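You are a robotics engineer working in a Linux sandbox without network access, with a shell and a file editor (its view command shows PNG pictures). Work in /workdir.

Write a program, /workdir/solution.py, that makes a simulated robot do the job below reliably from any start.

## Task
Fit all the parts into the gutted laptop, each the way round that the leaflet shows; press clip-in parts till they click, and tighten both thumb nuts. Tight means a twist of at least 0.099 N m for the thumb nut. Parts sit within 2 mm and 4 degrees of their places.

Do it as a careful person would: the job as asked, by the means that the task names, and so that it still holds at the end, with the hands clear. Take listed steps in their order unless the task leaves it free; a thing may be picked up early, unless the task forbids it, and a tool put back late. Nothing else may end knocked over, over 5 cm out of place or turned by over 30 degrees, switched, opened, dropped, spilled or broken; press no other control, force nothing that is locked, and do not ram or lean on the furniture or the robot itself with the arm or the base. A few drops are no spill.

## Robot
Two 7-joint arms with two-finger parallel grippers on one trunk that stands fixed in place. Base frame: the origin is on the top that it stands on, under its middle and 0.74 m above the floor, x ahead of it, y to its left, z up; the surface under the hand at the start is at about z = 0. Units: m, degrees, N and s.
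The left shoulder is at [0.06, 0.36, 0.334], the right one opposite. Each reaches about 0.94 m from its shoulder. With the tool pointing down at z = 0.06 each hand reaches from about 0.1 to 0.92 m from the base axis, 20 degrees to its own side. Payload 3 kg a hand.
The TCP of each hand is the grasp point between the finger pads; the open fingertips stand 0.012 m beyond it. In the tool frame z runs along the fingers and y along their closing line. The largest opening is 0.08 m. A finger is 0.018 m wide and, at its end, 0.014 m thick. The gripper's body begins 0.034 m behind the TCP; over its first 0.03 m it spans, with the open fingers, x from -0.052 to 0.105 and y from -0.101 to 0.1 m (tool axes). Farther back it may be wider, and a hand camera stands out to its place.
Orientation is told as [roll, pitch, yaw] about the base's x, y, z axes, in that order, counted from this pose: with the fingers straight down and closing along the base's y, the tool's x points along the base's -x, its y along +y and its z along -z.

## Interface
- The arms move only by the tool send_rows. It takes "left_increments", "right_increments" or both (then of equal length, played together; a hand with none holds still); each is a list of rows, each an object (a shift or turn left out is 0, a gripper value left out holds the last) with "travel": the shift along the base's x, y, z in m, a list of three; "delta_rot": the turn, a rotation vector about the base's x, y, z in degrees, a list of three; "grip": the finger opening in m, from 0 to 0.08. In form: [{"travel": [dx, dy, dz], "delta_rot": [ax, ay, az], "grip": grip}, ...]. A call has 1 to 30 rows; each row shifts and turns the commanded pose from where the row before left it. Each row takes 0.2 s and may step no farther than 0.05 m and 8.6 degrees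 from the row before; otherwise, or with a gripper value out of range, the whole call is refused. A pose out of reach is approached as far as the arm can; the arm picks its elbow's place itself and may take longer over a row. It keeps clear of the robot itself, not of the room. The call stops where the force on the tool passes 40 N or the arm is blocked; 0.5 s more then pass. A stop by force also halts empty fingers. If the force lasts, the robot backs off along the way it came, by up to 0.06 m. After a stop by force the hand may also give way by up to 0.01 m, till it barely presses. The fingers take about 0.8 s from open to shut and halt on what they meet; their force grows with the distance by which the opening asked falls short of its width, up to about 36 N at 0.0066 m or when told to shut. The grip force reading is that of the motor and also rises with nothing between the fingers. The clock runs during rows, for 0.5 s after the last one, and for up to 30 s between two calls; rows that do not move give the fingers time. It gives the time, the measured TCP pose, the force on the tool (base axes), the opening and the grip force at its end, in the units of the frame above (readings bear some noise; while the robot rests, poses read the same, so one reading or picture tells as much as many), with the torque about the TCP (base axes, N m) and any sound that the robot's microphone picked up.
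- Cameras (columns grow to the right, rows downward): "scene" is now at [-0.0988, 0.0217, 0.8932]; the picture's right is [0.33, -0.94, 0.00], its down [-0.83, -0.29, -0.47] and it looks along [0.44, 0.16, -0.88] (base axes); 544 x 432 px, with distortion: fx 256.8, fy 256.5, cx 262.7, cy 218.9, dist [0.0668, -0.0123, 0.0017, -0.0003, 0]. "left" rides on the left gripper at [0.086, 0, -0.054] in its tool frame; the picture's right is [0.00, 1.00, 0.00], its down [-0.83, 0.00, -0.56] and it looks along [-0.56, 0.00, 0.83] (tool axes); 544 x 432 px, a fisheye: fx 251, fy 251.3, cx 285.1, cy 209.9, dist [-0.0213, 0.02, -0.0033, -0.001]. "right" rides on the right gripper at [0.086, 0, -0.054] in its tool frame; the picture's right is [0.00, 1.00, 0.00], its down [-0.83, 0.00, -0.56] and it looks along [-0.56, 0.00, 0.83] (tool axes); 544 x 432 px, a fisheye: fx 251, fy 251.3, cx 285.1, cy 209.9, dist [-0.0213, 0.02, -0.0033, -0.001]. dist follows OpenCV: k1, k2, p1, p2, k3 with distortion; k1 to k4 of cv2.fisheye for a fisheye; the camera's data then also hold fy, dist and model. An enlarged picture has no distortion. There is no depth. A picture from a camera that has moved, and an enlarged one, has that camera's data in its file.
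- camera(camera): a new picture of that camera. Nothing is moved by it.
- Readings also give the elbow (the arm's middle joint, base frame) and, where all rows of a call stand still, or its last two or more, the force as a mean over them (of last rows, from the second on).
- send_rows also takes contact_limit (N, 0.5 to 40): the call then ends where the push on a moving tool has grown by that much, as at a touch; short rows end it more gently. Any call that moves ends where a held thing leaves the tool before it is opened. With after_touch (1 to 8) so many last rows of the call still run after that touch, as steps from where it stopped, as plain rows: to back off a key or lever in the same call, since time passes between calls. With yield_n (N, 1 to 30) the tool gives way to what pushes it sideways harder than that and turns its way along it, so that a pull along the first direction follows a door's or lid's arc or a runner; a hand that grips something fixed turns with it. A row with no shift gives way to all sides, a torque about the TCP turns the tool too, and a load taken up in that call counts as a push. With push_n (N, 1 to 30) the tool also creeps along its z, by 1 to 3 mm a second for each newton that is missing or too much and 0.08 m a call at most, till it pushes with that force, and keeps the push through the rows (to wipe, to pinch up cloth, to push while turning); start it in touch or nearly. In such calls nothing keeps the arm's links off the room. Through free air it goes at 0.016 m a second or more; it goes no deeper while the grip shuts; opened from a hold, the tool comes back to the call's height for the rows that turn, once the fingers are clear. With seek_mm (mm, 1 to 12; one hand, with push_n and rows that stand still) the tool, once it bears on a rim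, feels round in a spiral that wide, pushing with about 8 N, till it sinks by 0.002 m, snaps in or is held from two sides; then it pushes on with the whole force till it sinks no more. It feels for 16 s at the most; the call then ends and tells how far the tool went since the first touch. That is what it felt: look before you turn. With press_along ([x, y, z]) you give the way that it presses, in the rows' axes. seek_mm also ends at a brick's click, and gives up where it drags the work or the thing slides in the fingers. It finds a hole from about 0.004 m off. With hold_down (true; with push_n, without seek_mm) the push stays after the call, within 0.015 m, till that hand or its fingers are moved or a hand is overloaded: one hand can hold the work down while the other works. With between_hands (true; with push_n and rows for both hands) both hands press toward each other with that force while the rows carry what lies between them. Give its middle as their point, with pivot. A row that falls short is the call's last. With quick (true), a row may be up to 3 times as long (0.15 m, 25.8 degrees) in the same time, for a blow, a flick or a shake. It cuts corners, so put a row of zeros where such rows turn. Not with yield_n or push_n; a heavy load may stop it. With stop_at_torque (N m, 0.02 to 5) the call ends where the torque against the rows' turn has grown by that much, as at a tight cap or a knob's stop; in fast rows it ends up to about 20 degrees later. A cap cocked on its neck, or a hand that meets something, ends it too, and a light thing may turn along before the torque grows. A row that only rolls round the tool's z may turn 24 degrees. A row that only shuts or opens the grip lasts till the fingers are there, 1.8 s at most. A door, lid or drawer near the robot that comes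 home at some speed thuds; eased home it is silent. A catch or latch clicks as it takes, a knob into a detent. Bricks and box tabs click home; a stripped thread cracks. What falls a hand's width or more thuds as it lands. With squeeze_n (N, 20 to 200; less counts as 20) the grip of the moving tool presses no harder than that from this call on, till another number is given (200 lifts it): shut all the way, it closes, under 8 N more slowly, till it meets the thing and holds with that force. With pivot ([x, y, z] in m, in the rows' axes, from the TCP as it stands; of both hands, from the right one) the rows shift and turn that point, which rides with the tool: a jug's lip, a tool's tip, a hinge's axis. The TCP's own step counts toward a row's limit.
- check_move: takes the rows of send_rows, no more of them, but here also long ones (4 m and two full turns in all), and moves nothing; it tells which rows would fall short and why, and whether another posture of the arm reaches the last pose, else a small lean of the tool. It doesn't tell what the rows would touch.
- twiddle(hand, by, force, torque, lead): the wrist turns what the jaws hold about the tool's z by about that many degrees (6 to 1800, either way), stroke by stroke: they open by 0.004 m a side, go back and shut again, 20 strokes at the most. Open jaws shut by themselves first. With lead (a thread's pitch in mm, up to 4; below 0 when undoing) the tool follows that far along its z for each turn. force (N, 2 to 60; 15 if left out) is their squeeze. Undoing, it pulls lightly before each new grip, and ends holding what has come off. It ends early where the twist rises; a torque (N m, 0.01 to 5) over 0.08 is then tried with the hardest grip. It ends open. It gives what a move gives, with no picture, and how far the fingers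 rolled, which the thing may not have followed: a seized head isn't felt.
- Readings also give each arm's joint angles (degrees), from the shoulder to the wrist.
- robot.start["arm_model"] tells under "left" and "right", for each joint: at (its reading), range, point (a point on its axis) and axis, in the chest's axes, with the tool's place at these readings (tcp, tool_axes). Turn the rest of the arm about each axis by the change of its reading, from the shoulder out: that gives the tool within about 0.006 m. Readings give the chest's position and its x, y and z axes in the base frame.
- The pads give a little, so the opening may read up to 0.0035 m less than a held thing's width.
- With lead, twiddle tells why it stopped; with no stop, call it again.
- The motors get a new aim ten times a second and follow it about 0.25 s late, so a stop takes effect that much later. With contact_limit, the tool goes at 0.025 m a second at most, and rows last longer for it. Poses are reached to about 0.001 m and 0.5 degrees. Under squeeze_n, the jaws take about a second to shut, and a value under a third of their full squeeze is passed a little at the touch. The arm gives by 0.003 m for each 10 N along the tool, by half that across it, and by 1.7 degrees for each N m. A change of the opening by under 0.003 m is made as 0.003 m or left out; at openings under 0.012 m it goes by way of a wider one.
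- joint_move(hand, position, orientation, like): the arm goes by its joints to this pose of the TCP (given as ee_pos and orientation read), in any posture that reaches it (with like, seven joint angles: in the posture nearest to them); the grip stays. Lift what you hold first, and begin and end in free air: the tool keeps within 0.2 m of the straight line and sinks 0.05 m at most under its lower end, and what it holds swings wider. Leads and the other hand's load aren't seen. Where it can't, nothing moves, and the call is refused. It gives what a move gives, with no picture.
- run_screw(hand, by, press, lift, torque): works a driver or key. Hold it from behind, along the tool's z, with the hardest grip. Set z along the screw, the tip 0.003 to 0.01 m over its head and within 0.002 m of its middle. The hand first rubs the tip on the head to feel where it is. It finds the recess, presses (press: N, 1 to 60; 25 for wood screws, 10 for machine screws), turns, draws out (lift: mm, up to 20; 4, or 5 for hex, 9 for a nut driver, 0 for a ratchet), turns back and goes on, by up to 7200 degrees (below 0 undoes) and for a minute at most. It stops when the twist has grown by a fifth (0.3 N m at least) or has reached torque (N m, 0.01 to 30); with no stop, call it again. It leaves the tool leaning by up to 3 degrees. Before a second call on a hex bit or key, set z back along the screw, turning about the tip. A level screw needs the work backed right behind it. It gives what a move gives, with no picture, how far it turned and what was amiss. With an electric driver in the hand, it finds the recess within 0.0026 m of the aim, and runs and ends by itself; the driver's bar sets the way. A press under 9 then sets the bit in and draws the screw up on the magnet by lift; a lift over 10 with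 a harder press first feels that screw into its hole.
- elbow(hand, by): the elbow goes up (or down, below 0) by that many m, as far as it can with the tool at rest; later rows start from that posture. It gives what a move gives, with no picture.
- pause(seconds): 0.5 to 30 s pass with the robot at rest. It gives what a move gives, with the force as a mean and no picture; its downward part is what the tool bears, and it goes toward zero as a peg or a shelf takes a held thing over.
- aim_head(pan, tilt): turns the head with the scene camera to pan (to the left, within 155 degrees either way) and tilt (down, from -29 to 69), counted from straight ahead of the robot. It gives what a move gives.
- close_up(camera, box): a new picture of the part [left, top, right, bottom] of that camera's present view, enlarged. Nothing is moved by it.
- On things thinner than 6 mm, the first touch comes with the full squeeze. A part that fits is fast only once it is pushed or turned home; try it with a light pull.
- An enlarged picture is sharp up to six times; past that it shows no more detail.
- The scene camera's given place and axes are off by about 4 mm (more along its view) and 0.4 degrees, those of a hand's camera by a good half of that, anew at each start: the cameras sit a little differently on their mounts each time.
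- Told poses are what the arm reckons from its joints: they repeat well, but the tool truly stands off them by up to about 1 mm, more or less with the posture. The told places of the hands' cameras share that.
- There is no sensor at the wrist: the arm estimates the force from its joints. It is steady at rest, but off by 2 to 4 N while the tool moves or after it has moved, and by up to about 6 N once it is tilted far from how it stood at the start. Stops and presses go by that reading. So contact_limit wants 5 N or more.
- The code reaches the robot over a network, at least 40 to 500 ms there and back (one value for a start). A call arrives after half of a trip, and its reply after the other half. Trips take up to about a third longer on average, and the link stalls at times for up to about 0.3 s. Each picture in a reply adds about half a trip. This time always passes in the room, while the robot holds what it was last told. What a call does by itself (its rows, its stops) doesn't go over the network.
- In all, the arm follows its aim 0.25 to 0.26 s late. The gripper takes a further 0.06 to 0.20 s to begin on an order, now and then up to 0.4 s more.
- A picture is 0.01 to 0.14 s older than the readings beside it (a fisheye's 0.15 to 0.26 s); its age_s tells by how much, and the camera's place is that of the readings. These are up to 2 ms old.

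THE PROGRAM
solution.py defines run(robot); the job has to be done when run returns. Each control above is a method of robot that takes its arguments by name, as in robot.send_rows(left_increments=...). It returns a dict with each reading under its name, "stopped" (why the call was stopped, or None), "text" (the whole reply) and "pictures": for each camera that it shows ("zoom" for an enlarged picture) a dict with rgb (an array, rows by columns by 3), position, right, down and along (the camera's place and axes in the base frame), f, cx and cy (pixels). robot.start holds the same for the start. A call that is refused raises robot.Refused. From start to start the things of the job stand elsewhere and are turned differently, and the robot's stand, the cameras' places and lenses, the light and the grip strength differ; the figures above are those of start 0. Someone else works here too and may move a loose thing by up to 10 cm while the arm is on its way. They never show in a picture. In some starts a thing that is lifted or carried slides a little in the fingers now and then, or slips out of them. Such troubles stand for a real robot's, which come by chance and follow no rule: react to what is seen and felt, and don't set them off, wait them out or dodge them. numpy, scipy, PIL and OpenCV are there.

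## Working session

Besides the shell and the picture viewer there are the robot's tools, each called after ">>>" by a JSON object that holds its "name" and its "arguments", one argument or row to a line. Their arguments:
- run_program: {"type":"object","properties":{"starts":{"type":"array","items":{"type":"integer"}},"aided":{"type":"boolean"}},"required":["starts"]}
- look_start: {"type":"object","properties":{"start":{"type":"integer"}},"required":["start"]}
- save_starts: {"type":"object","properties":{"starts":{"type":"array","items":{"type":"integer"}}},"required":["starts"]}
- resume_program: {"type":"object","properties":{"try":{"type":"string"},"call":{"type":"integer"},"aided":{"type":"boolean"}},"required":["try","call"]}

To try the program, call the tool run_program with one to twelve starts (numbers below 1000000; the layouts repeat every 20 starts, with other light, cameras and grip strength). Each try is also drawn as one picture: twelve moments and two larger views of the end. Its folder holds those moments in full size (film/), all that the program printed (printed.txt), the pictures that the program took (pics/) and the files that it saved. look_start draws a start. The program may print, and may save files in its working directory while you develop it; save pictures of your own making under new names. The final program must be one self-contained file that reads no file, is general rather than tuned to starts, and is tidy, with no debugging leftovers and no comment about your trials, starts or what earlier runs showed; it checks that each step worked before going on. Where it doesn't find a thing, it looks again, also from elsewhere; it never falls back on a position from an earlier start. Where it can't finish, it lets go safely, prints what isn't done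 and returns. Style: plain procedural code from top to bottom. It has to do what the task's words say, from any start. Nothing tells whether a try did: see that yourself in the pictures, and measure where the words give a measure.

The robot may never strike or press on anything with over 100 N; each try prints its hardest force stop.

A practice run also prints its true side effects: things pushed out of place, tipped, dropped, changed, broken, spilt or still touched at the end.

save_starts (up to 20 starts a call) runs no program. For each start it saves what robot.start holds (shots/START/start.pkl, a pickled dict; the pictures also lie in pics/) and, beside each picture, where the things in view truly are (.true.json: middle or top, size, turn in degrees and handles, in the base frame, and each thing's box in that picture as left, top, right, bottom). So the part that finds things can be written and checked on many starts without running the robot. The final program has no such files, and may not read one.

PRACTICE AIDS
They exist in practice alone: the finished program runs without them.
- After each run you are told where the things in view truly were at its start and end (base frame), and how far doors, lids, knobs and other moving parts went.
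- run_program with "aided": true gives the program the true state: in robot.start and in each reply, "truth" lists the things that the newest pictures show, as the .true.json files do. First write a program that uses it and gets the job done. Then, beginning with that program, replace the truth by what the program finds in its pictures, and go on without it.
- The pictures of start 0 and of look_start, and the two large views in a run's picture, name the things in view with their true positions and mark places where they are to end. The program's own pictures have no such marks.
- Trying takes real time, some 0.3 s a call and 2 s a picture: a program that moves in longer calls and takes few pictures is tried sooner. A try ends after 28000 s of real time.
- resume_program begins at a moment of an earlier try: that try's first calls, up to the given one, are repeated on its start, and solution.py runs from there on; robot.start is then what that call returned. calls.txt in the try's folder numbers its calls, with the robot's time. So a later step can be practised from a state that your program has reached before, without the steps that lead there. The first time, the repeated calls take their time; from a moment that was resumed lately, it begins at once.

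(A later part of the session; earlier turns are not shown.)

```bash
cd /workdir && cat src/50_finding.py src/60_locating.py
```

```text
# ---------------------------------------------------------------- finding a thing in a picture

def radius(model):
    return max(norm(shape["rim"], axis=1).max() for shape in model)


def paint(model, to_pixels, size):
    """The model's colour and height in each pixel, drawn slice by slice from the bottom up."""
    colour, height, slices = np.full((*size, 3), TABLE, np.uint8), np.full(size, -1.0, np.float32), []
    for k, shape in enumerate(model):
        levels = np.linspace(shape["low"], shape["high"], int(np.ceil((shape["high"] - shape["low"]) / (0.4 * MM))) + 1)
        rims = to_pixels(np.concatenate(np.broadcast_arrays(shape["rim"], levels[:, None, None]), axis=2)[..., :3])
        rims = np.clip(rims * 16, -2 ** 20, 2 ** 20).astype(np.int32)
        if rims.max((0, 1)).min() > 0 and (rims.min((0, 1)) < (16 * size[1], 16 * size[0])).all():
            side = [shape["shade"] * c for c in shape["colour"]]
            slices += [(z, k, rim, shape["colour"] if z == levels[-1] else side) for z, rim in zip(levels, rims)]
    for z, _, rim, tone in sorted(slices, key=lambda s: s[:2]):
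        cv2.fillPoly(colour, [rim], tone, cv2.LINE_8, 4)
        cv2.fillPoly(height, [rim], float(z), cv2.LINE_8, 4)
    return colour, height


def tint_and_light(rgb):
    """The tint as a complex number, which white glare leaves as it is, and the brightness."""
    red, green, blue = np.moveaxis(rgb, -1, 0)
    return red - 0.94 * green + 1j * (blue - 1.01 * green), rgb.mean(-1)


def likeness(view, colour):
    """How much each pixel looks like the colour, in shade or under glare, from 0 to 1."""
    if colour not in view["maps"]:
        tint, light = tint_and_light(view["rgb"][::2, ::2] * arms[view["hand"]]["gain"])
        own_tint, own_light = tint_and_light(np.float32(colour))
        if abs(own_tint) > 20:
            ratio = tint / own_tint
            like = np.exp(-0.5 * (np.angle(ratio) / 0.26) ** 2) * np.clip(2.4 * np.abs(ratio) - 0.5, 0, 1)
        else:
            lighter = np.log((light + 30) / (own_light + 30))
            lighter = np.clip(lighter, -0.1 if colour == DARK else -9, 0 if colour in (STEEL, WHITE) else 9)
            like = np.exp(-0.5 * ((np.abs(tint) / (8 + 0.06 * light)) ** 4 + (lighter / 0.28) ** 2))
        view["maps"][colour] = np.float32(like)
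    return view["maps"][colour]


def stencils(model, pixel):
    """For each colour of the model, and for the ground about it, where it lies when seen from above."""
    half = int(radius(model) / pixel) + 5
    fine = 3 * (2 * half + 1)
    colour, height = paint(model, lambda p: 3 * p[..., :2] / pixel + (fine - 1) / 2, (fine, fine))
    masks = {tone: (colour == tone).all(2) & (height >= 0) for tone in {s["colour"] for s in model} - {HOLE}}
    away = cv2.distanceTransform(np.uint8(height < 0), cv2.DIST_L2, 3)
    masks["ground"] = (away > 3) & (away < 12)
    masks = {tone: cv2.resize(np.float32(mask), None, fx=1 / 3, fy=1 / 3, interpolation=cv2.INTER_AREA) ** 2
             for tone, mask in masks.items()}
    return {tone: mask for tone, mask in masks.items() if mask.sum() > 1}, np.median(height[height >= 0])


def search(kind, view, near, reach, turns=180, fineness=14):
    """The poses within reach of one, at its level, where the picture's colours suit the thing: (score, pose)."""
    model = MODELS[kind]
    pixel = np.clip(radius(model) / fineness, 0.5 * MM, 60 * MM / fineness)
    masks, top = stencils(model, pixel)
    half = len(next(iter(masks.values()))) // 2
    steps = np.arange(-int(reach / pixel) - half - 1, int(reach / pixel) + half + 2) * pixel
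    x, y = np.meshgrid(steps + near[0, 3], steps + near[1, 3])
    grid = np.dstack([x, y, 0 * x + near[2, 3] + top])
    pixels = project(view, grid)
    open_view = sample(1 - view["hidden"], pixels, cv2.INTER_NEAREST)
    blur, maps = 0.25 * pixel * view["f"] / norm(view["pose"][:3, 3] - near[:3, 3]), {}
    for tone in masks:
        image = likeness(view, tone) if tone != "ground" else np.maximum.reduce(
            [likeness(view, TABLE), likeness(view, PINK), likeness(view, DARK) * (kind in CARDS),
             0.25 - 0.25 * likeness(view, model[0]["colour"])])
        maps[tone] = np.where(open_view, sample(cv2.GaussianBlur(image, (0, 0), blur), pixels / 2), np.float32(0.2))
    maps["ground"] = np.maximum(maps["ground"], np.float32(0.6 * in_laptop(grid) * (kind != "laptop")))
    turns = min(turns, ALIKE_AFTER.get(kind, 360) / 2) * (ALIKE_AFTER.get(kind, 360) > 90)
    yaws = heading(near) + np.linspace(-turns, turns, 2 * int(turns * DEGREE * radius(model) / pixel / 2.2) + 1)
    weights = {tone: 2 if tone == "ground" else min(1, mask.sum() / 20) for tone, mask in masks.items()}
    scores = []
    for yaw in yaws:
        spin, total = cv2.getRotationMatrix2D((half, half), -yaw, 1), 0
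        for tone, mask in masks.items():
            share = cv2.matchTemplate(maps[tone], cv2.warpAffine(mask, spin, mask.shape) / mask.sum(), cv2.TM_CCORR)
            total = total + weights[tone] * np.log(np.maximum(share, 0) + 0.02)
        scores.append(np.exp(total / sum(weights.values())))
    best, which = np.max(scores, axis=0), np.argmax(scores, axis=0)
    rows, cols = np.nonzero((best >= cv2.dilate(best, np.ones((half, half), np.uint8))) & (best > 0.25))
    found = [(best[r, c], flat(x[0, c + half], y[r + half, 0], near[2, 3], yaws[which[r, c]]))
             for r, c in zip(rows, cols)]
    return sorted(found, key=lambda f: -f[0])


CHANNELS = np.float32([(0.27, 0.27, 0.27), (1, -0.94, 0), (0, -1.01, 1)]).T     # brightness counts less than tint


def edge_points(model):
    """Points on the upper and lower rims, the way each rim runs there, and whether it is a lower one."""
    found, spacing = [], np.clip(radius(model) / 60, 0.6 * MM, 1.2 * MM)
    for shape in model:
        if shape["sharp"]:
            side = np.roll(shape["rim"], -1, 0) - shape["rim"]
            length = norm(side, axis=1)
            ends = np.cumsum(length)
            count = max(12, int(ends[-1] / spacing))
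            along = (np.arange(count) + 0.5) * ends[-1] / count
            k = np.searchsorted(ends, along)
            way = side[k] / length[k, None]
            xy = shape["rim"][k] + side[k] - way * (ends[k] - along)[:, None]
            for under, z in enumerate([shape["high"]] + [shape["low"]] * int(shape["high"] - shape["low"] > 0.7 * MM)):
                found.append(np.c_[xy, np.full(count, z), way, np.zeros(count), np.full(count, under)])
    return np.vstack(found)


def visible_edges(model, edges, pose, view):
    """The edge points that the view should show, the picture's normal at each, and the step in colour across it."""
    colour, height = paint(model, lambda p: project(view, carry(pose, p)), view["hidden"].shape)
    if "backdrop" in view:
        colour[height < 0] = view["backdrop"][height < 0]
    points, way, under = edges[:, :3], edges[:, 3:6], edges[:, 6] > 0
    pixels = project(view, carry(pose, points))
    along = project(view, carry(pose, points + 0.1 * MM * way)) - pixels
    normal = along[:, ::-1] * (1, -1) / (norm(along, axis=1)[:, None] + 1e-9)
    eye = carry(inv(pose), view["pose"][:3, 3]) - points
    sides = pixels[:, None] + normal[:, None] * np.array([[-2.0], [2.0]])
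    jump = np.diff(sample(colour, sides, cv2.INTER_NEAREST) @ CHANNELS, axis=1)[:, 0]
    shown = (pixels > 5).all(1) & (pixels < np.array(height.shape[::-1]) - 6).all(1) & (norm(jump, axis=1) > 3)
    shown &= ~under | (way[:, 1] * eye[:, 0] - way[:, 0] * eye[:, 1] > 0.05 * eye[:, 2])
    shown &= carry(inv(view["pose"]) @ pose, points)[:, 2] > 0.03
    shown &= sample(height, sides, cv2.INTER_NEAREST).min(1) < points[:, 2] + 0.25 * MM
    shown &= sample(view["hidden"], pixels, cv2.INTER_NEAREST)[:, 0] == 0
    return points[shown], normal[shown], jump[shown], view["f"] / norm(eye[shown], axis=1)


def find_edges(view, pixels, normal, jump, reach):
    """Where along its normal each edge lies in the picture, and how clear it is."""
    reach = np.maximum(reach, 2.0)[:, None]
    span = int(reach.max()) + 3
    offsets = np.arange(-span, span + 1.0)
    line = pixels[:, None] + normal[:, None] * offsets[:, None]
    colours = sum(sample(view["rgb"], line + k * normal[:, None, ::-1] * (1, -1)) for k in (-2, 0, 2)) / 3
    slope = np.gradient(colours * arms[view["hand"]]["gain"] @ CHANNELS, axis=1)
    size = norm(slope, axis=2)
    agree = np.einsum("nsc,nc->ns", slope, jump / norm(jump, axis=1)[:, None]) / (size + 1e-6)
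    peak = (size >= np.roll(size, 1, 1)) & (size > np.roll(size, -1, 1)) & (np.abs(offsets) <= reach)
    score = peak * size / (size + 4) * (1.5 + agree) * np.exp(-0.7 * (offsets / reach) ** 2)
    each, best = np.arange(len(pixels)), np.clip(score.argmax(1), 1, 2 * span - 1)
    a, b, c = (size[each, best + k] for k in (-1, 0, 1))
    shift = offsets[best] + np.clip(0.5 * (a - c) / np.minimum(a - 2 * b + c, -1e-6), -0.5, 0.5)
    clear = (score[each, best] > 0) * b ** 2 / (b ** 2 + 5)
    return pixels + normal * shift[:, None], clear * np.where(agree[each, best] > 0, 1, view.get("contrary", 0.3))


def fit(model, guess, spread, view, reach):
    """Move the model from a guess until its edges lie on the picture's: (pose, covariance, share of edges found)."""
    edges, pose, firmness = edge_points(model), guess, inv(spread)
    for turn_number in range(9):
        if turn_number % 3 == 0:
            points, normal, jump, scale = visible_edges(model, edges, pose, view)
            if len(points) < 15:
                return guess, spread, 0.0
        span = np.maximum(max(0.4 * MM, reach * 0.68 ** turn_number), 2 / scale)
        target, clear = find_edges(view, project(view, carry(pose, points)), normal, jump, span * scale)
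        trust = clear * min(1, 25 / len(points)) / ((0.1 * MM) ** 2 + (0.4 / scale) ** 2)
        for _ in range(3):
            in_camera = inv(view["pose"]) @ pose
            ahead = carry(in_camera, points)
            miss = ((project(view, carry(pose, points)) - target) * normal).sum(1) / scale
            pull = np.c_[normal, -(normal * ahead[:, :2]).sum(1) / ahead[:, 2]] @ in_camera[:3, :3]
            slope = np.c_[pull, np.cross(points, pull)] * (view["f"] / ahead[:, 2] / scale)[:, None]
            weight = trust / (1 + (miss / (0.45 * span)) ** 2) ** 2
            total = slope.T @ (slope * weight[:, None]) + firmness
            excess = slope.T @ (weight * miss) + firmness @ difference(inv(guess) @ pose)
            pose = pose @ nudge(-np.linalg.solve(total, excess))
    contrast = np.minimum(norm(jump, axis=1), 60)
    return pose, inv(total), np.average(clear * (np.abs(miss) < np.maximum(0.25 * MM, 1 / scale)), weights=contrast)


# ---------------------------------------------------------------- where the things are

laptop = {"fitted": [], "lost": False, "slid": np.zeros(3)}     # also its pose, and its relief seen from above
seen = {}       # for each kind of part, where loose ones seem to be, the surest first: (score, pose)
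step = {"absent": []}       # the step in hand: what has failed where, and how far the part has got
DRIFT = doubt(0.25, 0.2, 0.05, 0.08)        # what a move of the arm adds to the doubt about a thing's pose


def proper(kind):
    """The part's own name, however it lies."""
    return kind.split(" on its ")[0]


def moved(model, pose, sharp=True):
    return [dict(shape, rim=shape["rim"] @ pose[:2, :2].T + pose[:2, 3], low=shape["low"] + pose[2, 3],
                 high=shape["high"] + pose[2, 3], sharp=shape["sharp"] and sharp) for shape in model]


def corners(model):
    return np.vstack([np.c_[shape["rim"], np.full(len(shape["rim"]), shape[level])]
                      for shape in model for level in ("low", "high")])


def levelled(pose, level):
    return flat(pose[0, 3], pose[1, 3], level, heading(pose))


def tilt(pose):
    return np.degrees(np.arccos(min(1, abs(pose[2, 2]))))


def within(kind, pose, point, margin=0.0):
    rim = MODELS[kind][0]["rim"]
    return (np.abs(carry(inv(pose), point)[..., :2]) < rim.max(0) + margin).all(-1)


def in_laptop(point, margin=0.0):
    return "pose" in laptop and within("laptop", laptop["pose"], point, margin)


def add_to_laptop(shapes):
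    """Let the laptop's model grow by what has been fitted."""
    MODELS["laptop"] = MODELS["laptop"] + shapes
    laptop["relief"] = np.maximum(paint(MODELS["laptop"], lambda p: p[..., :2] / MM + 200, (400, 400))[1], 0)


def ground_at(points):
    """The height of the table, or of the laptop and its fitted parts, under each point."""
    return sample(laptop["relief"], carry(inv(laptop["pose"]), points)[:, :2] / MM + 200, cv2.INTER_NEAREST)[:, 0]


def could_lie(kind, pose):
    """Whether a loose part can be here: on the table, and not in the place of a fitted twin."""
    twins = [laptop["pose"] @ place for name, place in laptop["fitted"] if name == kind]
    return pose[0, 3] > room["front"] - 0.02 and room_gap(pose[None, :3, 3])[0] > 0 \
        and all(apart(pose, twin) > 0.015 for twin in twins)


def part_of_another(kind, pose):
    """Whether this is where a larger part lies that is yet to be fitted."""
    larger = [name for name, *_ in STEPS[len(laptop["fitted"]):] if radius(MODELS[name]) > radius(MODELS[kind])]
    return any(score > 0.2 and within(name, place, pose[:3, 3]) for name in larger for score, place in seen[name][:1])


def with_backdrop(view):
    """Note with the view how the laptop alone would look in it."""
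    if "backdrop" not in view:
        view["backdrop"] = paint(MODELS["laptop"], lambda p: project(view, carry(laptop["pose"], p)),
                                 view["hidden"].shape)[0]
        view["expected"] = dict(view, rgb=view["backdrop"] / arms[view["hand"]]["gain"], maps={})
    return view


def outline_fit(kind, pose, view, aslant):
    """Fit a thing roughly, lying level or perhaps on something: (share of its edges found, pose)."""
    reach = max(3 * MM, radius(MODELS[kind]) / 20)
    level, _, share = fit(MODELS[kind], pose, doubt(4, 5, 4 if kind == "main board" else 0.5, 6), view, reach)
    tried = [(share, level)]
    if aslant and share < 0.7:
        for x, y in ((0, 0), (12, 0), (-12, 0), (0, 12), (0, -12)):
            tilted, _, share = fit(MODELS[kind], pose @ frame(axes=turn(x, y)), doubt(4, 5, 8, 6), view, reach)
            tried.append((share - 0.05, tilted))
    return max(tried, key=lambda t: t[0])


def sightings(kind, views, near, reach):
    """Where the views show a loose thing of this kind, on the table or in the laptop, surest first: (score, pose)."""
    level = max(near[2, 3], 0) if near is not None else TRAY if kind in CARDS else 5 * MM * (kind == "main board")
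    found = []
    for view, inside in itertools.product(views, (False, True)):
        start = flat(*(view["point"] if near is None else near[:3, 3])[:2], TRAY if inside else level, -90)
        if not inside or in_laptop(start[:3, 3], reach):
            for score, pose in search(kind, view, start, reach, 40 if kind == "laptop" else 180)[:12]:
                if could_lie(kind, pose) and in_laptop(pose[:3, 3]) == inside:
                    usual = search(kind, with_backdrop(view)["expected"], pose, 4 * MM, 5) if inside else []
                    score -= usual[0][0] if usual else 0
                    found.append((score * (0.4 if part_of_another(kind, pose) else 1), pose, view))
    if near is not None and in_laptop(near[:3, 3]) and level > 5 * MM and MODELS[kind][0]["colour"] == DARK:
        found.append((0.5, near, views[0]))     # its colour hardly tells it from the laptop's floor
    checked = []
    for rank, (score, pose, view) in enumerate(sorted(found, key=lambda f: -f[0])[:12]):
        share, pose = outline_fit(kind, pose, view, rank < 3 and "pose" in laptop)
        checked.append((score * share * 0.5 ** sum(apart(pose, place) < 0.012 for place in step["absent"]), pose))
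    distinct = []
    for score, pose in sorted(checked, key=lambda f: -f[0]):
        if score > 0.15 and all(apart(pose, better) > 0.015 for _, better in distinct):
            distinct.append((score, pose))
    return distinct


def find_leaflet():
    """Find the leaflet's foot: a strip of light paper, as long as the sheet is wide, with bare table before it."""
    found, bright = [], [np.float32(view["rgb"] @ arms[view["hand"]]["gain"] > 3 * 135) for view in room["views"]]
    for yaw in range(-110, -69):
        axes = flat(room["back"] - 0.26, (room["left"] + room["right"]) / 2, 0, yaw)
        ground = carry(axes, np.dstack(np.meshgrid(np.arange(-1, 1, 0.003), np.arange(-0.2, 0.2, 0.003), 0)))
        table, paper, count = 0, 0, 0.01
        for view, light in zip(room["views"], bright):
            pixels = project(view, ground)
            shown = sample(1 - view["hidden"], pixels, cv2.INTER_NEAREST) * (ground[..., 0] < room["back"] - 0.05)
            table = np.maximum(table, shown * sample(likeness(view, TABLE), pixels / 2))
            paper, count = paper + shown * sample(light, pixels), count + shown
        strip = int(LEAFLET / 0.003), 3
        score = cv2.blur(table, strip)[:-3] * cv2.blur(paper / count * (1 - table), strip)[3:]
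        row, column = np.unravel_index(score.argmax(), score.shape)
        found.append((score.max(), flat(*ground[row + 2, column], yaw)))
    score, foot = max(found, key=lambda f: f[0])
    if score < 0.15:
        raise Trouble("the leaflet is not in sight")
    room["leaflet"] = foot


def take_stock(robot, kinds, turned=0):
    """Survey the table and note where the things of these kinds seem to be."""
    survey(robot, turned)
    if "leaflet" not in room:
        find_leaflet()
    for kind in sorted(kinds, key=lambda k: -radius(MODELS[k])):
        seen[kind] = sightings(kind, room["views"], None, 0.25)[:4]


def settle(kind, pose, view):
    """Fit a loose thing closely; where it seems to lie flat on the table or on the tray, use that knowledge."""
    model, eye = MODELS[kind], view["pose"][:3, 3]
    pose, spread, share = fit(model, pose, doubt(3, 4, 3, 4), view, 2.5 * MM)
    tried = [(share - (0.2 if kind == "main board" else 0.35), (pose, spread, share))]
    top = carry(pose, (0, 0, model[0]["high"]))
    levels = [] if in_laptop(pose[:3, 3]) else [0, TRAY] if kind in CARDS else [0]
    for level in np.add(levels, arms[view["hand"]]["level"]):
        x, y, _ = eye + (top - eye) * (eye[2] - level - model[0]["high"]) / (eye[2] - top[2])
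        found = fit(model, flat(x, y, level, heading(pose)), doubt(1.5, 0.35, 0.15, 2), view, 1.2 * MM)
        tried.append((found[2] - 0.02 * abs(pose[2, 3] - level) / (MM + 2 * np.sqrt(spread[2, 2])), found))
    return max(tried, key=lambda t: t[0])[1]


def look_over(robot, point, height, reach, turned=0):
    """A view of a point from above, by the handier arm that can get there; None if neither can."""
    for hand in sorted(HANDS, key=lambda h: strain(h, point)):
        try:
            overlook(robot, hand, point, height, turned)
            return picture_of(robot, hand, point, reach)
        except Trouble as trouble:
            print(f"Looking with the other hand: {trouble}.")
    return None


def strain(hand, point):
    return abs(norm(arms[hand]["points"][0, :2] - point[:2]) - 0.46) + 0.08 * arms[hand]["parked"]


def locate(robot, kind):
    """Find a loose part from close by: where it was last seen, and failing that anywhere on the table."""
    doubtful = []
    if len(step["absent"]) % 3 == 2:
        seen[kind] = []
    for turned, least in ((None, 0.28), (90, 0.17), (-90, 0.17)):
        if turned is not None:
            print(f"Looking all over the table for the {kind}.")
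            take_stock(robot, [kind], turned)
            seen[kind] = sorted(seen[kind] + doubtful, key=lambda f: -f[0])[:4]
        while seen[kind]:
            near = seen[kind].pop(0)[1]
            for aside, height in ((0, 0.2), (100, 0.16)):
                view = look_over(robot, near[:3, 3], height, 0.16, aside)
                found = sightings(kind, [with_backdrop(view)], near, 0.13) if view else []
                good = [pose for score, pose in found if score > max(least, 0.7 * found[0][0])]
                if good:
                    pose = min(good, key=lambda p: apart(p, near))
                    seen[kind] = [(1, pose)] + [(s, p) for s, p in seen[kind] if apart(p, pose) > 0.015]
                    return settle(kind, pose, view)[0], view
                doubtful += found[:1]
    raise Trouble(f"the {kind} is nowhere to be seen")


def find_laptop(robot):
    """Find the laptop anew, by its rim and by whatever is fitted in it; give the view of it."""
    for turned in (0, 90, -90):
        view = look_over(robot, laptop["pose"][:3, 3], OVER_ALL, 0.3, turned)
        if not view:
            continue
        for _, pose in search("laptop", view, levelled(laptop["pose"], 0), 0.13, 40)[:3] + [(0, laptop["pose"])]:
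            pose = fit(MODELS["laptop"], pose, doubt(8, 3, 0.3, 3), view, 9 * MM)[0]
            pose, _, share = fit(MODELS["laptop"], pose, doubt(3, 2, 0.3, 1), view, 2.5 * MM)
            if share > 0.5:
                laptop["pose"] = pose
                measure_laptop(look_over(robot, pose[:3, 3], 0.15, 0.15, turned) or view, doubt(2.5, 1, 0.2, 0.6))
                return view
    raise Trouble("the laptop is not to be found")


def measure_laptop(view, spread, covered=()):
    """Correct the laptop's pose by a view in which it should be near where it was; give the covariance."""
    model = MODELS["laptop"] + list(covered)
    pose, unsure, share = fit(model, laptop["pose"], spread, view, 2 * np.sqrt(spread[0, 0]) + 0.6 * MM)
    if share < 0.6:
        pushed = fit(model, laptop["pose"], doubt(4, 0.6, 0.15, 1), view, 9 * MM)[0]
        pushed = fit(model, pushed, doubt(1.2, 0.6, 0.15, 0.3), view, 2 * MM)
        if pushed[2] > share + 0.1:
            pose, unsure, share = pushed
    laptop["lost"] = share < 0.33
    if laptop["lost"]:
        raise Trouble("the laptop is not where it was")
    laptop["pose"] = pose
    return unsure


def calibrate(robot, hand):
    """View the laptop from several sides, feel its floor, and work out how the camera truly sits on the hand."""
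    spots = carry(laptop["pose"], np.array([(85, -70, 0), (85, 35, 0), (-15, 35, 0), (-44, -70, 0)]) * MM)
    spot = min(spots, key=lambda point: strain(hand, point) + (not has_way(hand, upright(*point[:2], 0.03, 0))) / 10)
    plain, place, views = bearing_of(hand, spot), laptop["pose"], []
    for aside, height, ahead in ((0, 0.25, 0.05), (30, 0.15, 0.06), (80, 0.09, -0.02), (150, 0.12, -0.04),
                                 (-40, 0.12, -0.05), (-160, 0.12, -0.04), (-80, 0.09, -0.02), (0, 0.075, 0)):
        pose = upright(*carry(flat(*spot[:2], height, plain + aside), (-ahead, 0, 0)), plain + aside)
        if has_way(hand, pose):
            go(robot, hand, [pose])
            views.append(picture_of(robot, hand, spot, 0.16))
    above = go(robot, hand, [upright(*spot[:2], CRUISE, plain + aside) for aside in (0, 45, -45, 90, -90)])
    grip(robot, hand, 0)
    floor = raised(above, 10 * MM + TIP - CRUISE)
    glide(robot, hand, raised(floor, 0.022))
    level = lower(robot, hand, raised(floor, -4 * MM), steer=False) - 4 * MM
    glide(robot, hand, above)
    grip(robot, hand, 0.08)
    views.append(picture_of(robot, hand, spot, 0.16))
    place, mount, laptop["lost"] = levelled(place, level), np.eye(4), True
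    if abs(level) > 3 * MM:
        raise Trouble(f"the {hand} hand does not feel the laptop's floor")
    coarse, fine = doubt(6, 4, 0.4, 1), doubt(2, 2, 0.4, 0.5)
    for spread, reach in ((coarse, 9 * MM), (fine, 2.5 * MM), (fine, MM)):
        measured = []
        for view in views:
            view["pose"] = view["told"] @ mount
            pose, unsure, share = fit(MODELS["laptop"], place, spread, view, reach)
            if share > 0.3:
                measured.append((view["told"], inv(view["pose"]) @ pose, inv(np.linalg.cholesky(unsure + DRIFT))))

        def misses(x):
            truly = place @ flat(x[6], x[7], 0, x[8] / DEGREE)
            return np.concatenate([x[:6] / (5 * MM, 5 * MM, 5 * MM, 0.006, 0.006, 0.006)] + [
                scale @ difference(inv(told @ nudge(x[:6]) @ relative) @ truly) for told, relative, scale in measured])

        x = least_squares(misses, np.zeros(9), loss="soft_l1", x_scale=MM).x
        place, mount = place @ flat(x[6], x[7], 0, x[8] / DEGREE), nudge(x[:6])
    if len(measured) < max(3, len(views) - 2) or share < 0.3:
        raise Trouble(f"the {hand} camera does not see the laptop where it was")
    arms[hand].update(mount=mount, level=level, true=True)
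    laptop.update(pose=place, lost=False)
```

```bash
cd /workdir && sed -n 1,300p src/70_handling.py
```

```text
# ---------------------------------------------------------------- choosing how to take a part

LEANS = (0, 15, -15, 28, -24, -33, 38, 46)      # how the tool may lean over the table, the mildest first


def spare_depth(kind, tip):
    """By how much fingertips may stay over their aim and still hold the part."""
    return min(4, SIDES.get(kind, MODELS[kind][0]["high"] / MM) - tip - 1) * MM


def grips(kind):
    """Each way to hold a part while it is fitted: the tool's pose on the part, the width, how early to let go."""
    leans = LEANS[:1 if kind == "thumb nut" else 3 if kind in CARDS else 4]
    for rank, (x, y, line, width, tip, early) in enumerate(GRIPS[kind]):
        for flip, lean in itertools.product((0, 180), leans):
            tool = flat(x * MM, y * MM, tip * MM, flip + 90 * (line == "x"))
            yield {"cost": 2 * min(rank, 1) + rank / 2 + abs(lean) / 5, "exact": True, "early": early * MM,
                   "tool": tool @ tips_at(4 * MM * np.sign(lean), 0, 0, 0, lean), "spare": spare_depth(kind, tip),
                   "width": width * MM, "opening": (width + (8 if kind == "main board" else 12)) * MM}


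def rough_grips(kind):
    """Ways to hold a part just to move it: leaning, by its very end, or with one finger sweeping it to the other."""
    for x, y, wide, deep, tip in HANDLES[kind]:
        small, thin = max(wide, deep) < 21 and len(HANDLES[kind]) == 1, kind in CARDS
        for yaw, lean, (along, aside) in itertools.product(
                range(0, 360, 15), LEANS[:3] if thin else LEANS,
                ((0, 0), (0.5, 0), (-0.5, 0), (1, 0), (-1, 0), (0, 0.5), (0, -0.5), (0, 1), (0, -1))):
            shares = np.abs(turn(z=yaw)[:2, :2]) * (wide, deep) * MM
            (length, width), facing = shares.sum(1), shares[0, int(45 < yaw % 180 < 135)]
            askew = 0 if kind in ROUND else 45 - abs(yaw % 90 - 45)
            reach = max(0, facing - length / 2 - (0.012 if length > 0.06 else 2 * MM if lean or thin else -2 * MM))
            if kind in ROUND:
                width, reach = wide * MM, 3 * MM
            most_askew = (45 * small if not along else 0) + 15 * (length < 0.06)
            if width < 0.069 and not (thin and aside) and askew <= most_askew:
                slack = abs(aside) * (0.068 - width)
                tool = flat(x * MM, y * MM, tip * MM, yaw) @ tips_at(
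                    along * reach + 4 * MM * np.sign(lean), np.sign(aside) * slack / 2, 0, 0, lean)
                yield {"cost": abs(lean) / 10 + 3 * along ** 2 + 4 * abs(aside) + askew / 10, "exact": False,
                       "tool": tool, "spare": spare_depth(kind, tip), "width": width, "opening": width + 0.012 + slack}


def rolling_grips(kind):
    """Ways to take a part leaning far one way, so as to turn it over by leaning the other way."""
    size = 2 * MODELS[kind][0]["rim"].max(0)
    for yaw, lean in itertools.product(range(0, 360, 90), (-33, -24)):
        width = size[int(yaw % 180 == 0)]
        if width < 0.06 and (proper(kind) in CARDS or yaw % 180):
            yield {"cost": (lean + 33) / 3, "exact": False, "spare": 2 * MM, "width": width, "opening": width + 0.012,
                   "tool": flat(0, 0, 0, yaw) @ tips_at(-3 * MM, 0, -0.5 * MM, 0, lean)}


def touches(kind, leans):
    """Ways to set the shut fingertips on a thing's top."""
    x, y, top, wide, deep = np.array(TOPS[kind]) * MM
    for yaw, lean, dx, dy in itertools.product(range(0, 360, 30), leans, (0, 1, -1), (0, 1, -1)):
        yield {"cost": abs(lean) / 8 + 3 * abs(dx) + 3 * abs(dy), "spare": 0, "opening": 0,
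               "tool": tips_at(x + dx * wide, y + dy * deep, top, yaw, lean)}


def for_either_hand(holds):
    return sorted(((hold["cost"] + 0.5 * arms[hand]["parked"], hand, hold) for hold in holds for hand in HANDS),
                  key=lambda option: option[0])


def narrowed(kind, options):
    """The same options for a part that lies among other things, with the fingers barely open as well."""
    margin = (2.4 if kind in HEMMED_IN else 4) * MM
    narrow = [(cost + 1.5, hand, dict(hold, opening=hold["width"] + margin)) for cost, hand, hold in options
              if hold["opening"] < hold["width"] + 0.013]
    return sorted(options + narrow, key=lambda option: option[0])


def variants(kind, pose):
    return [pose @ flat(0, 0, 0, spin) for spin in range(0, 360, ALIKE_AFTER.get(kind, 360))]


def undersides(tool, opening):
    """Points under the open fingertips, and under the hand's body where that comes as low."""
    tips = [(x, side * (opening / 2 + y), TIP) for x in (-0.008, 0, 0.008) for y in (0, 0.004, 0.008, 0.013)
            for side in (1, -1)]
    body = carry(tool, HAND_BALLS[:9, :3])[:, None] + HAND_BALLS[:9, 3, None, None] * np.array(
        [(0, 0, -1), (0.7, 0, -0.7), (-0.7, 0, -0.7), (0, 0.7, -0.7), (0, -0.7, -0.7)])
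    return np.vstack([carry(tool, tips), body.reshape(-1, 3)])


def effort(hand, pose, hover, opening):
    """How awkward it is to come down to a pose; infinite where the hand cannot."""
    gap = hand_gap(pose, opening)
    joints = next(postures(hand, hover, pose, spare=0), None) if gap > 0 else None
    if joints is None:
        return np.inf
    beyond = np.maximum(0, [(abs(joints[0]) - 100) / 10, (50 - joints[3]) / 10, (joints[3] - 160) / 8, 8 - gap / MM])
    return abs(joints[4]) / 50 + abs(joints[6] + 45) / 300 + beyond.sum()


def setback(hand, tool):
    """The cost of a pose of the tool for being like those that have failed in this step."""
    misses = [(who, difference(inv(tool) @ failed)) for who, failed in step["failed"]]
    return sum((3 + 3 * (who == hand)) * max(0, 1 - norm(miss[:3]) / 0.04 - norm(miss[3:]) / 0.8)
               for who, miss in misses)


def hindrance(kind, part, hold, view):
    """The cost of what is under the hand in a grip, as far as it is known or seen."""
    tool = part @ hold["tool"]
    points = undersides(tool, hold["opening"])
    blocked = (ground_at(points) + laptop["pose"][2, 3] - points[:, 2])[in_laptop(points)].max(initial=0)
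    cost = blocked / MM + 10 * (blocked > hold["spare"] + MM)
    low = points[(points[:, 2] < 0.018) & ~within(kind, part, points, 3 * MM)]
    if view and len(low) and part[2, 3] < 5 * MM:
        bare = sample(likeness(view, TABLE), project(view, low * (1, 1, 0)) / 2, beyond=0.5)
        cost += step["wary"] * np.sum(1 - np.minimum(1, 2 * bare))
    return cost


def seatings(kind, seat, pose):
    """The grips with which each hand can set the part in its seat, with the laptop at this pose: (cost, hand, grip)."""
    found = []
    for cost, hand, hold in for_either_hand(grips(kind)):
        tool = pose @ seat @ hold["tool"]
        cost += effort(hand, tool, at_height(tool, CRUISE), hold["width"] + 4 * MM) + setback(hand, tool) / 2
        if np.isfinite(cost) and arms[hand]["true"]:
            found.append((cost, hand, hold))
    return sorted(found, key=lambda option: option[0])


def best_plan(kind, parts, options, view=None, limit=np.inf):
    """The cheapest of the options (cost, hand, grip) on any of the part's like poses: (cost, hand, part, grip)."""
    best = limit, None, None, None
    for (cost, hand, hold), part in itertools.product(options, parts):
        tool = part @ hold["tool"]
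        if cost < best[0] - 0.3:
            cost += hindrance(kind, part, hold, view) + setback(hand, tool)
        if cost < best[0] - 0.3:
            cost += effort(hand, tool, backed(tool, CRUISE), hold["opening"])
        if cost < best[0] - 0.3 and has_way(hand, backed(tool, CRUISE), tool):
            best = cost, hand, part, hold
    return best


def cramped_grip(kind, part, view):
    """The grip that leaves the arm most room in a narrow place, with the way there: (hand, grip), or None."""
    found = []
    for cost, hand, hold in for_either_hand(rough_grips(kind)):
        tool = part @ hold["tool"]
        gap = min(hand_gap(tool, hold["opening"]), 0.012)
        if gap > 3 * MM and hindrance(kind, part, hold, view) < 8:
            for least, joints in odd_postures(hand, backed(tool, tool[2, 3] + 0.026), tool):
                if least > 4 * MM and balls(hand, joints)[:, 0].min() > room["front"] - 0.14:
                    found.append((cost + setback(hand, tool) - min(gap, least) / MM, hand, hold, joints))
    for _, hand, hold, joints in sorted(found, key=lambda f: f[0])[:12]:
        way = winding_route(hand, joints)
        if way:
            return hand, dict(hold, way=way)
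    return None


def clear_places(robot, hand, kind, part):
    """Poses in which the part would lie well apart on the bare table, the nearest first, each with a view of it."""
    low, high = corners(MODELS[kind]).min(0), corners(MODELS[kind]).max(0)
    foot = np.array(list(itertools.product(*np.linspace(low, high, 7).T[:2], [0])))
    areas = [np.array([0.38, y, 0]) for y in np.arange(room["right"] + 0.2, room["left"] - 0.15, 0.2)]
    ends, own = np.array([part, laptop["pose"] @ step["seat"]])[:, :3, 3], arms[hand]["points"][0, 1]
    for area in sorted(areas, key=lambda a: abs(a[1] - own) + norm(a - ends, axis=1).sum())[:6]:
        view = None if in_laptop(area, -0.05) else look_over(robot, area, OVER_ALL, 0.3)
        if not view:
            continue
        grid = np.dstack(np.meshgrid(*[np.arange(-0.3, 0.3, 0.004)] * 2, 0)) + area
        table = (likeness(view, TABLE) > 0.3) & (view["hidden"][::2, ::2] == 0)
        bare = sample(np.uint8(table), project(view, grid) / 2)
        away = 0.004 * cv2.distanceTransform(np.pad(cv2.medianBlur(bare, 3), 1), cv2.DIST_L2, 3)[1:-1, 1:-1]
        spots, places = sorted(grid[::7, ::7][away[::7, ::7] > 0.03], key=lambda s: norm(s - area)), []
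        for spot, yaw in itertools.product(spots, range(0, 360, 45)):
            place = flat(spot[0], spot[1], arms[hand]["level"], yaw) @ frame(-foot.mean(0))
            covered = carry(place, foot)
            if sample(away, (covered - grid[0, 0])[:, :2] / 0.004).min() > 0.025 and elbow_room(covered) > 0.04:
                places.append((place, view))
        yield from places[:300]


def clear_place(robot, hand, kind, part, hold, options):
    """A clear place where this hand can lay the part, and from which it can be taken in one of the options; or None."""
    for place, view in clear_places(robot, hand, kind, part):
        if best_plan(kind, [place], [(0, hand, hold)], view, 3)[1] \
                and best_plan(kind, [place], options, view, options[0][0] + 3)[1]:
            return place
    return None


# ---------------------------------------------------------------- taking and setting down a part

def view_of(robot, hand, kind, pose):
    middle = carry(pose, corners(MODELS[kind]).mean(0))
    return with_backdrop(picture_of(robot, hand, middle, 1.15 * radius(MODELS[kind]) + 0.012))


def pick(robot, hand, kind, part, hold):
    """Look at the part from above and from the grip's own side, close on it, and lift it."""
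    def aim(height):
        tool = part @ hold["tool"]
        return backed(tool, tool[2, 3] + height)

    step["failed"].append((hand, aim(0)))
    hover = backed(aim(0), CRUISE + 0.01)
    if "way" in hold:
        wind_in(robot, hand, hold["way"])
    else:
        go(robot, hand, [at_height(hover @ frame((-ahead, 0, 0)), hover[2, 3]) for ahead in (0.06, 0.03, 0, -0.03)])
    grip(robot, hand, hold["opening"] + 0.02)
    view = view_of(robot, hand, kind, part)
    part, spread, share = settle(kind, part, view)
    if share < 0.35 or not search(kind, view, part, 2 * MM, 2):
        step["failed"][-1] = None, aim(0)
        step["absent"].append(part)
        raise Trouble(f"the {kind} is not where it was")
    if "way" not in hold:
        go(robot, hand, [backed(aim(0), CRUISE)], aim(0))
    glide(robot, hand, aim(0.026), pace=0.015)
    lower(robot, hand, aim(0.016), 10 * MM)
    part, spread, share = fit(MODELS[kind], part, spread + DRIFT, view_of(robot, hand, kind, part), 1.5 * MM)
    if share < 0.3 and hold["exact"]:
        raise Trouble(f"the {kind} is not where it was")
    grip(robot, hand, hold["opening"])
    if lower(robot, hand, aim(0), 3.5 * MM) > hold["spare"]:
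        step["wary"] *= 4
        raise Trouble(f"the fingers met something on their way to the {kind}")
    grip(robot, hand, hold["width"] + 1.5 * MM)
    grip(robot, hand, hold["width"] - 2 * MM)
    gap = grip(robot, hand, 0)
    if gap < 5 * MM or gap > hold["width"] + 1.5 * MM or hold["exact"] and gap < hold["width"] - 4.5 * MM:
        grip(robot, hand, max(hold["opening"], gap + 4 * MM))
        raise Trouble(f"the fingers did not close on the {kind}")
    in_hand = inv(tool_pose(hand)) @ part
    rim = carry(in_hand, corners(MODELS[kind]))
    rim = rim[np.argmax(rim @ np.array(list(itertools.product((-1, 1), repeat=3))).T, axis=0)]
    arms[hand]["load"] = dict(hold, kind=kind, taken=in_hand, pose=in_hand, home=tool_pose(hand), gap=gap,
                              balls=np.c_[rim, np.full(8, 4 * MM)])
    seen[kind].pop(0)
    glide(robot, hand, backed(tool_pose(hand), tool_pose(hand)[2, 3] + 0.012), pace=0.004)
    rise(robot, hand)
    check_load(robot, hand)
    step["failed"].pop()


def play(in_hand, *sigmas):
    """The covariance of a held part's pose, from millimetres and degrees along the tool's axes at the fingertips."""
    back, arm = in_hand[:3, :3].T, np.cross(np.eye(3), in_hand[:3, 3] - (0, 0, TIP))
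    change = np.block([[back, -back @ arm], [0 * back, back]]) * np.multiply(sigmas, [MM] * 3 + [DEGREE] * 3)
    return change @ change.T


def holding(hand):
    load = arms[hand]["load"]
    return load is not None and now[hand + "_finger_gap"] > max(2 * MM, load["gap"] - (4 * MM if load["exact"] else 1))


def check_load(robot, hand):
    """See how the part sits in the fingers; believe in a change only if it also shows against another background."""
    load, firm = arms[hand]["load"], ((0.15, 0.3, 0.15, 0.5, 0.3, 0.4), 0.7)
    shifted, slid = ((0.2, 0.8, 0.4, 3, 0.5, 1.5), 2), ((1.5, 0.8, 3, 3, 8, 1.5), 4)

    def best_of(*guesses):
        tool, tried = tool_pose(hand), []
        view = dict(view_of(robot, hand, load["kind"], tool @ load["taken"]), contrary=0.8)
        for in_hand, (sigmas, reach), handicap in guesses:
            pose, _, share = fit(MODELS[load["kind"]], tool @ in_hand, play(in_hand, *sigmas), view, reach * MM)
            tried.append((share + 0.1 * (share > 0.9) - handicap, handicap, inv(tool) @ pose))
        return max(tried, key=lambda t: t[0])

    if not holding(hand):
        raise Trouble(f"the {load['kind']} has slipped out")
    if not load["exact"]:
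        return
    taken = load["taken"]
    share, changed, load["pose"] = best_of((taken, firm, 0), (taken, shifted, 0.07), (taken, slid, 0.25))
    if changed:
        glide(robot, hand, raised(tool_pose(hand), 0.012), pace=0.006)
        share, _, load["pose"] = best_of((taken, firm, 0), (load["pose"], firm, 0.05))
        load["taken"] = load["pose"]
    if share < 0.25 or tilt(load["tool"] @ load["pose"]) > 7:
        raise Trouble(f"the {load['kind']} has slid too far in the fingers")


def check_laptop(robot, hand, point, spread, covered=()):
    """Measure the laptop's pose from where the hand is; give the covariance."""
    camera, load = carry(tool_pose(hand), CAMERA[:3, 3]), arms[hand]["load"]
    view = picture_of(robot, hand, point + 0.3 * (camera - point) * (1, 1, 0), 0.12)
    for shape in MODELS[load["kind"]][:3] if load else []:
        hide(view, carry(tool_pose(hand) @ load["pose"], corners([shape])), 5)
    return measure_laptop(view, spread, covered)


def set_in(robot, hand, seat, resting, leeway=0.0):
    """Line the held part up over its seat and lower it till it rests, with leeway at the last try; give how high."""
    load = arms[hand]["load"]

    def aim(height):
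        tool = laptop["pose"] @ seat @ inv(load["pose"])
```

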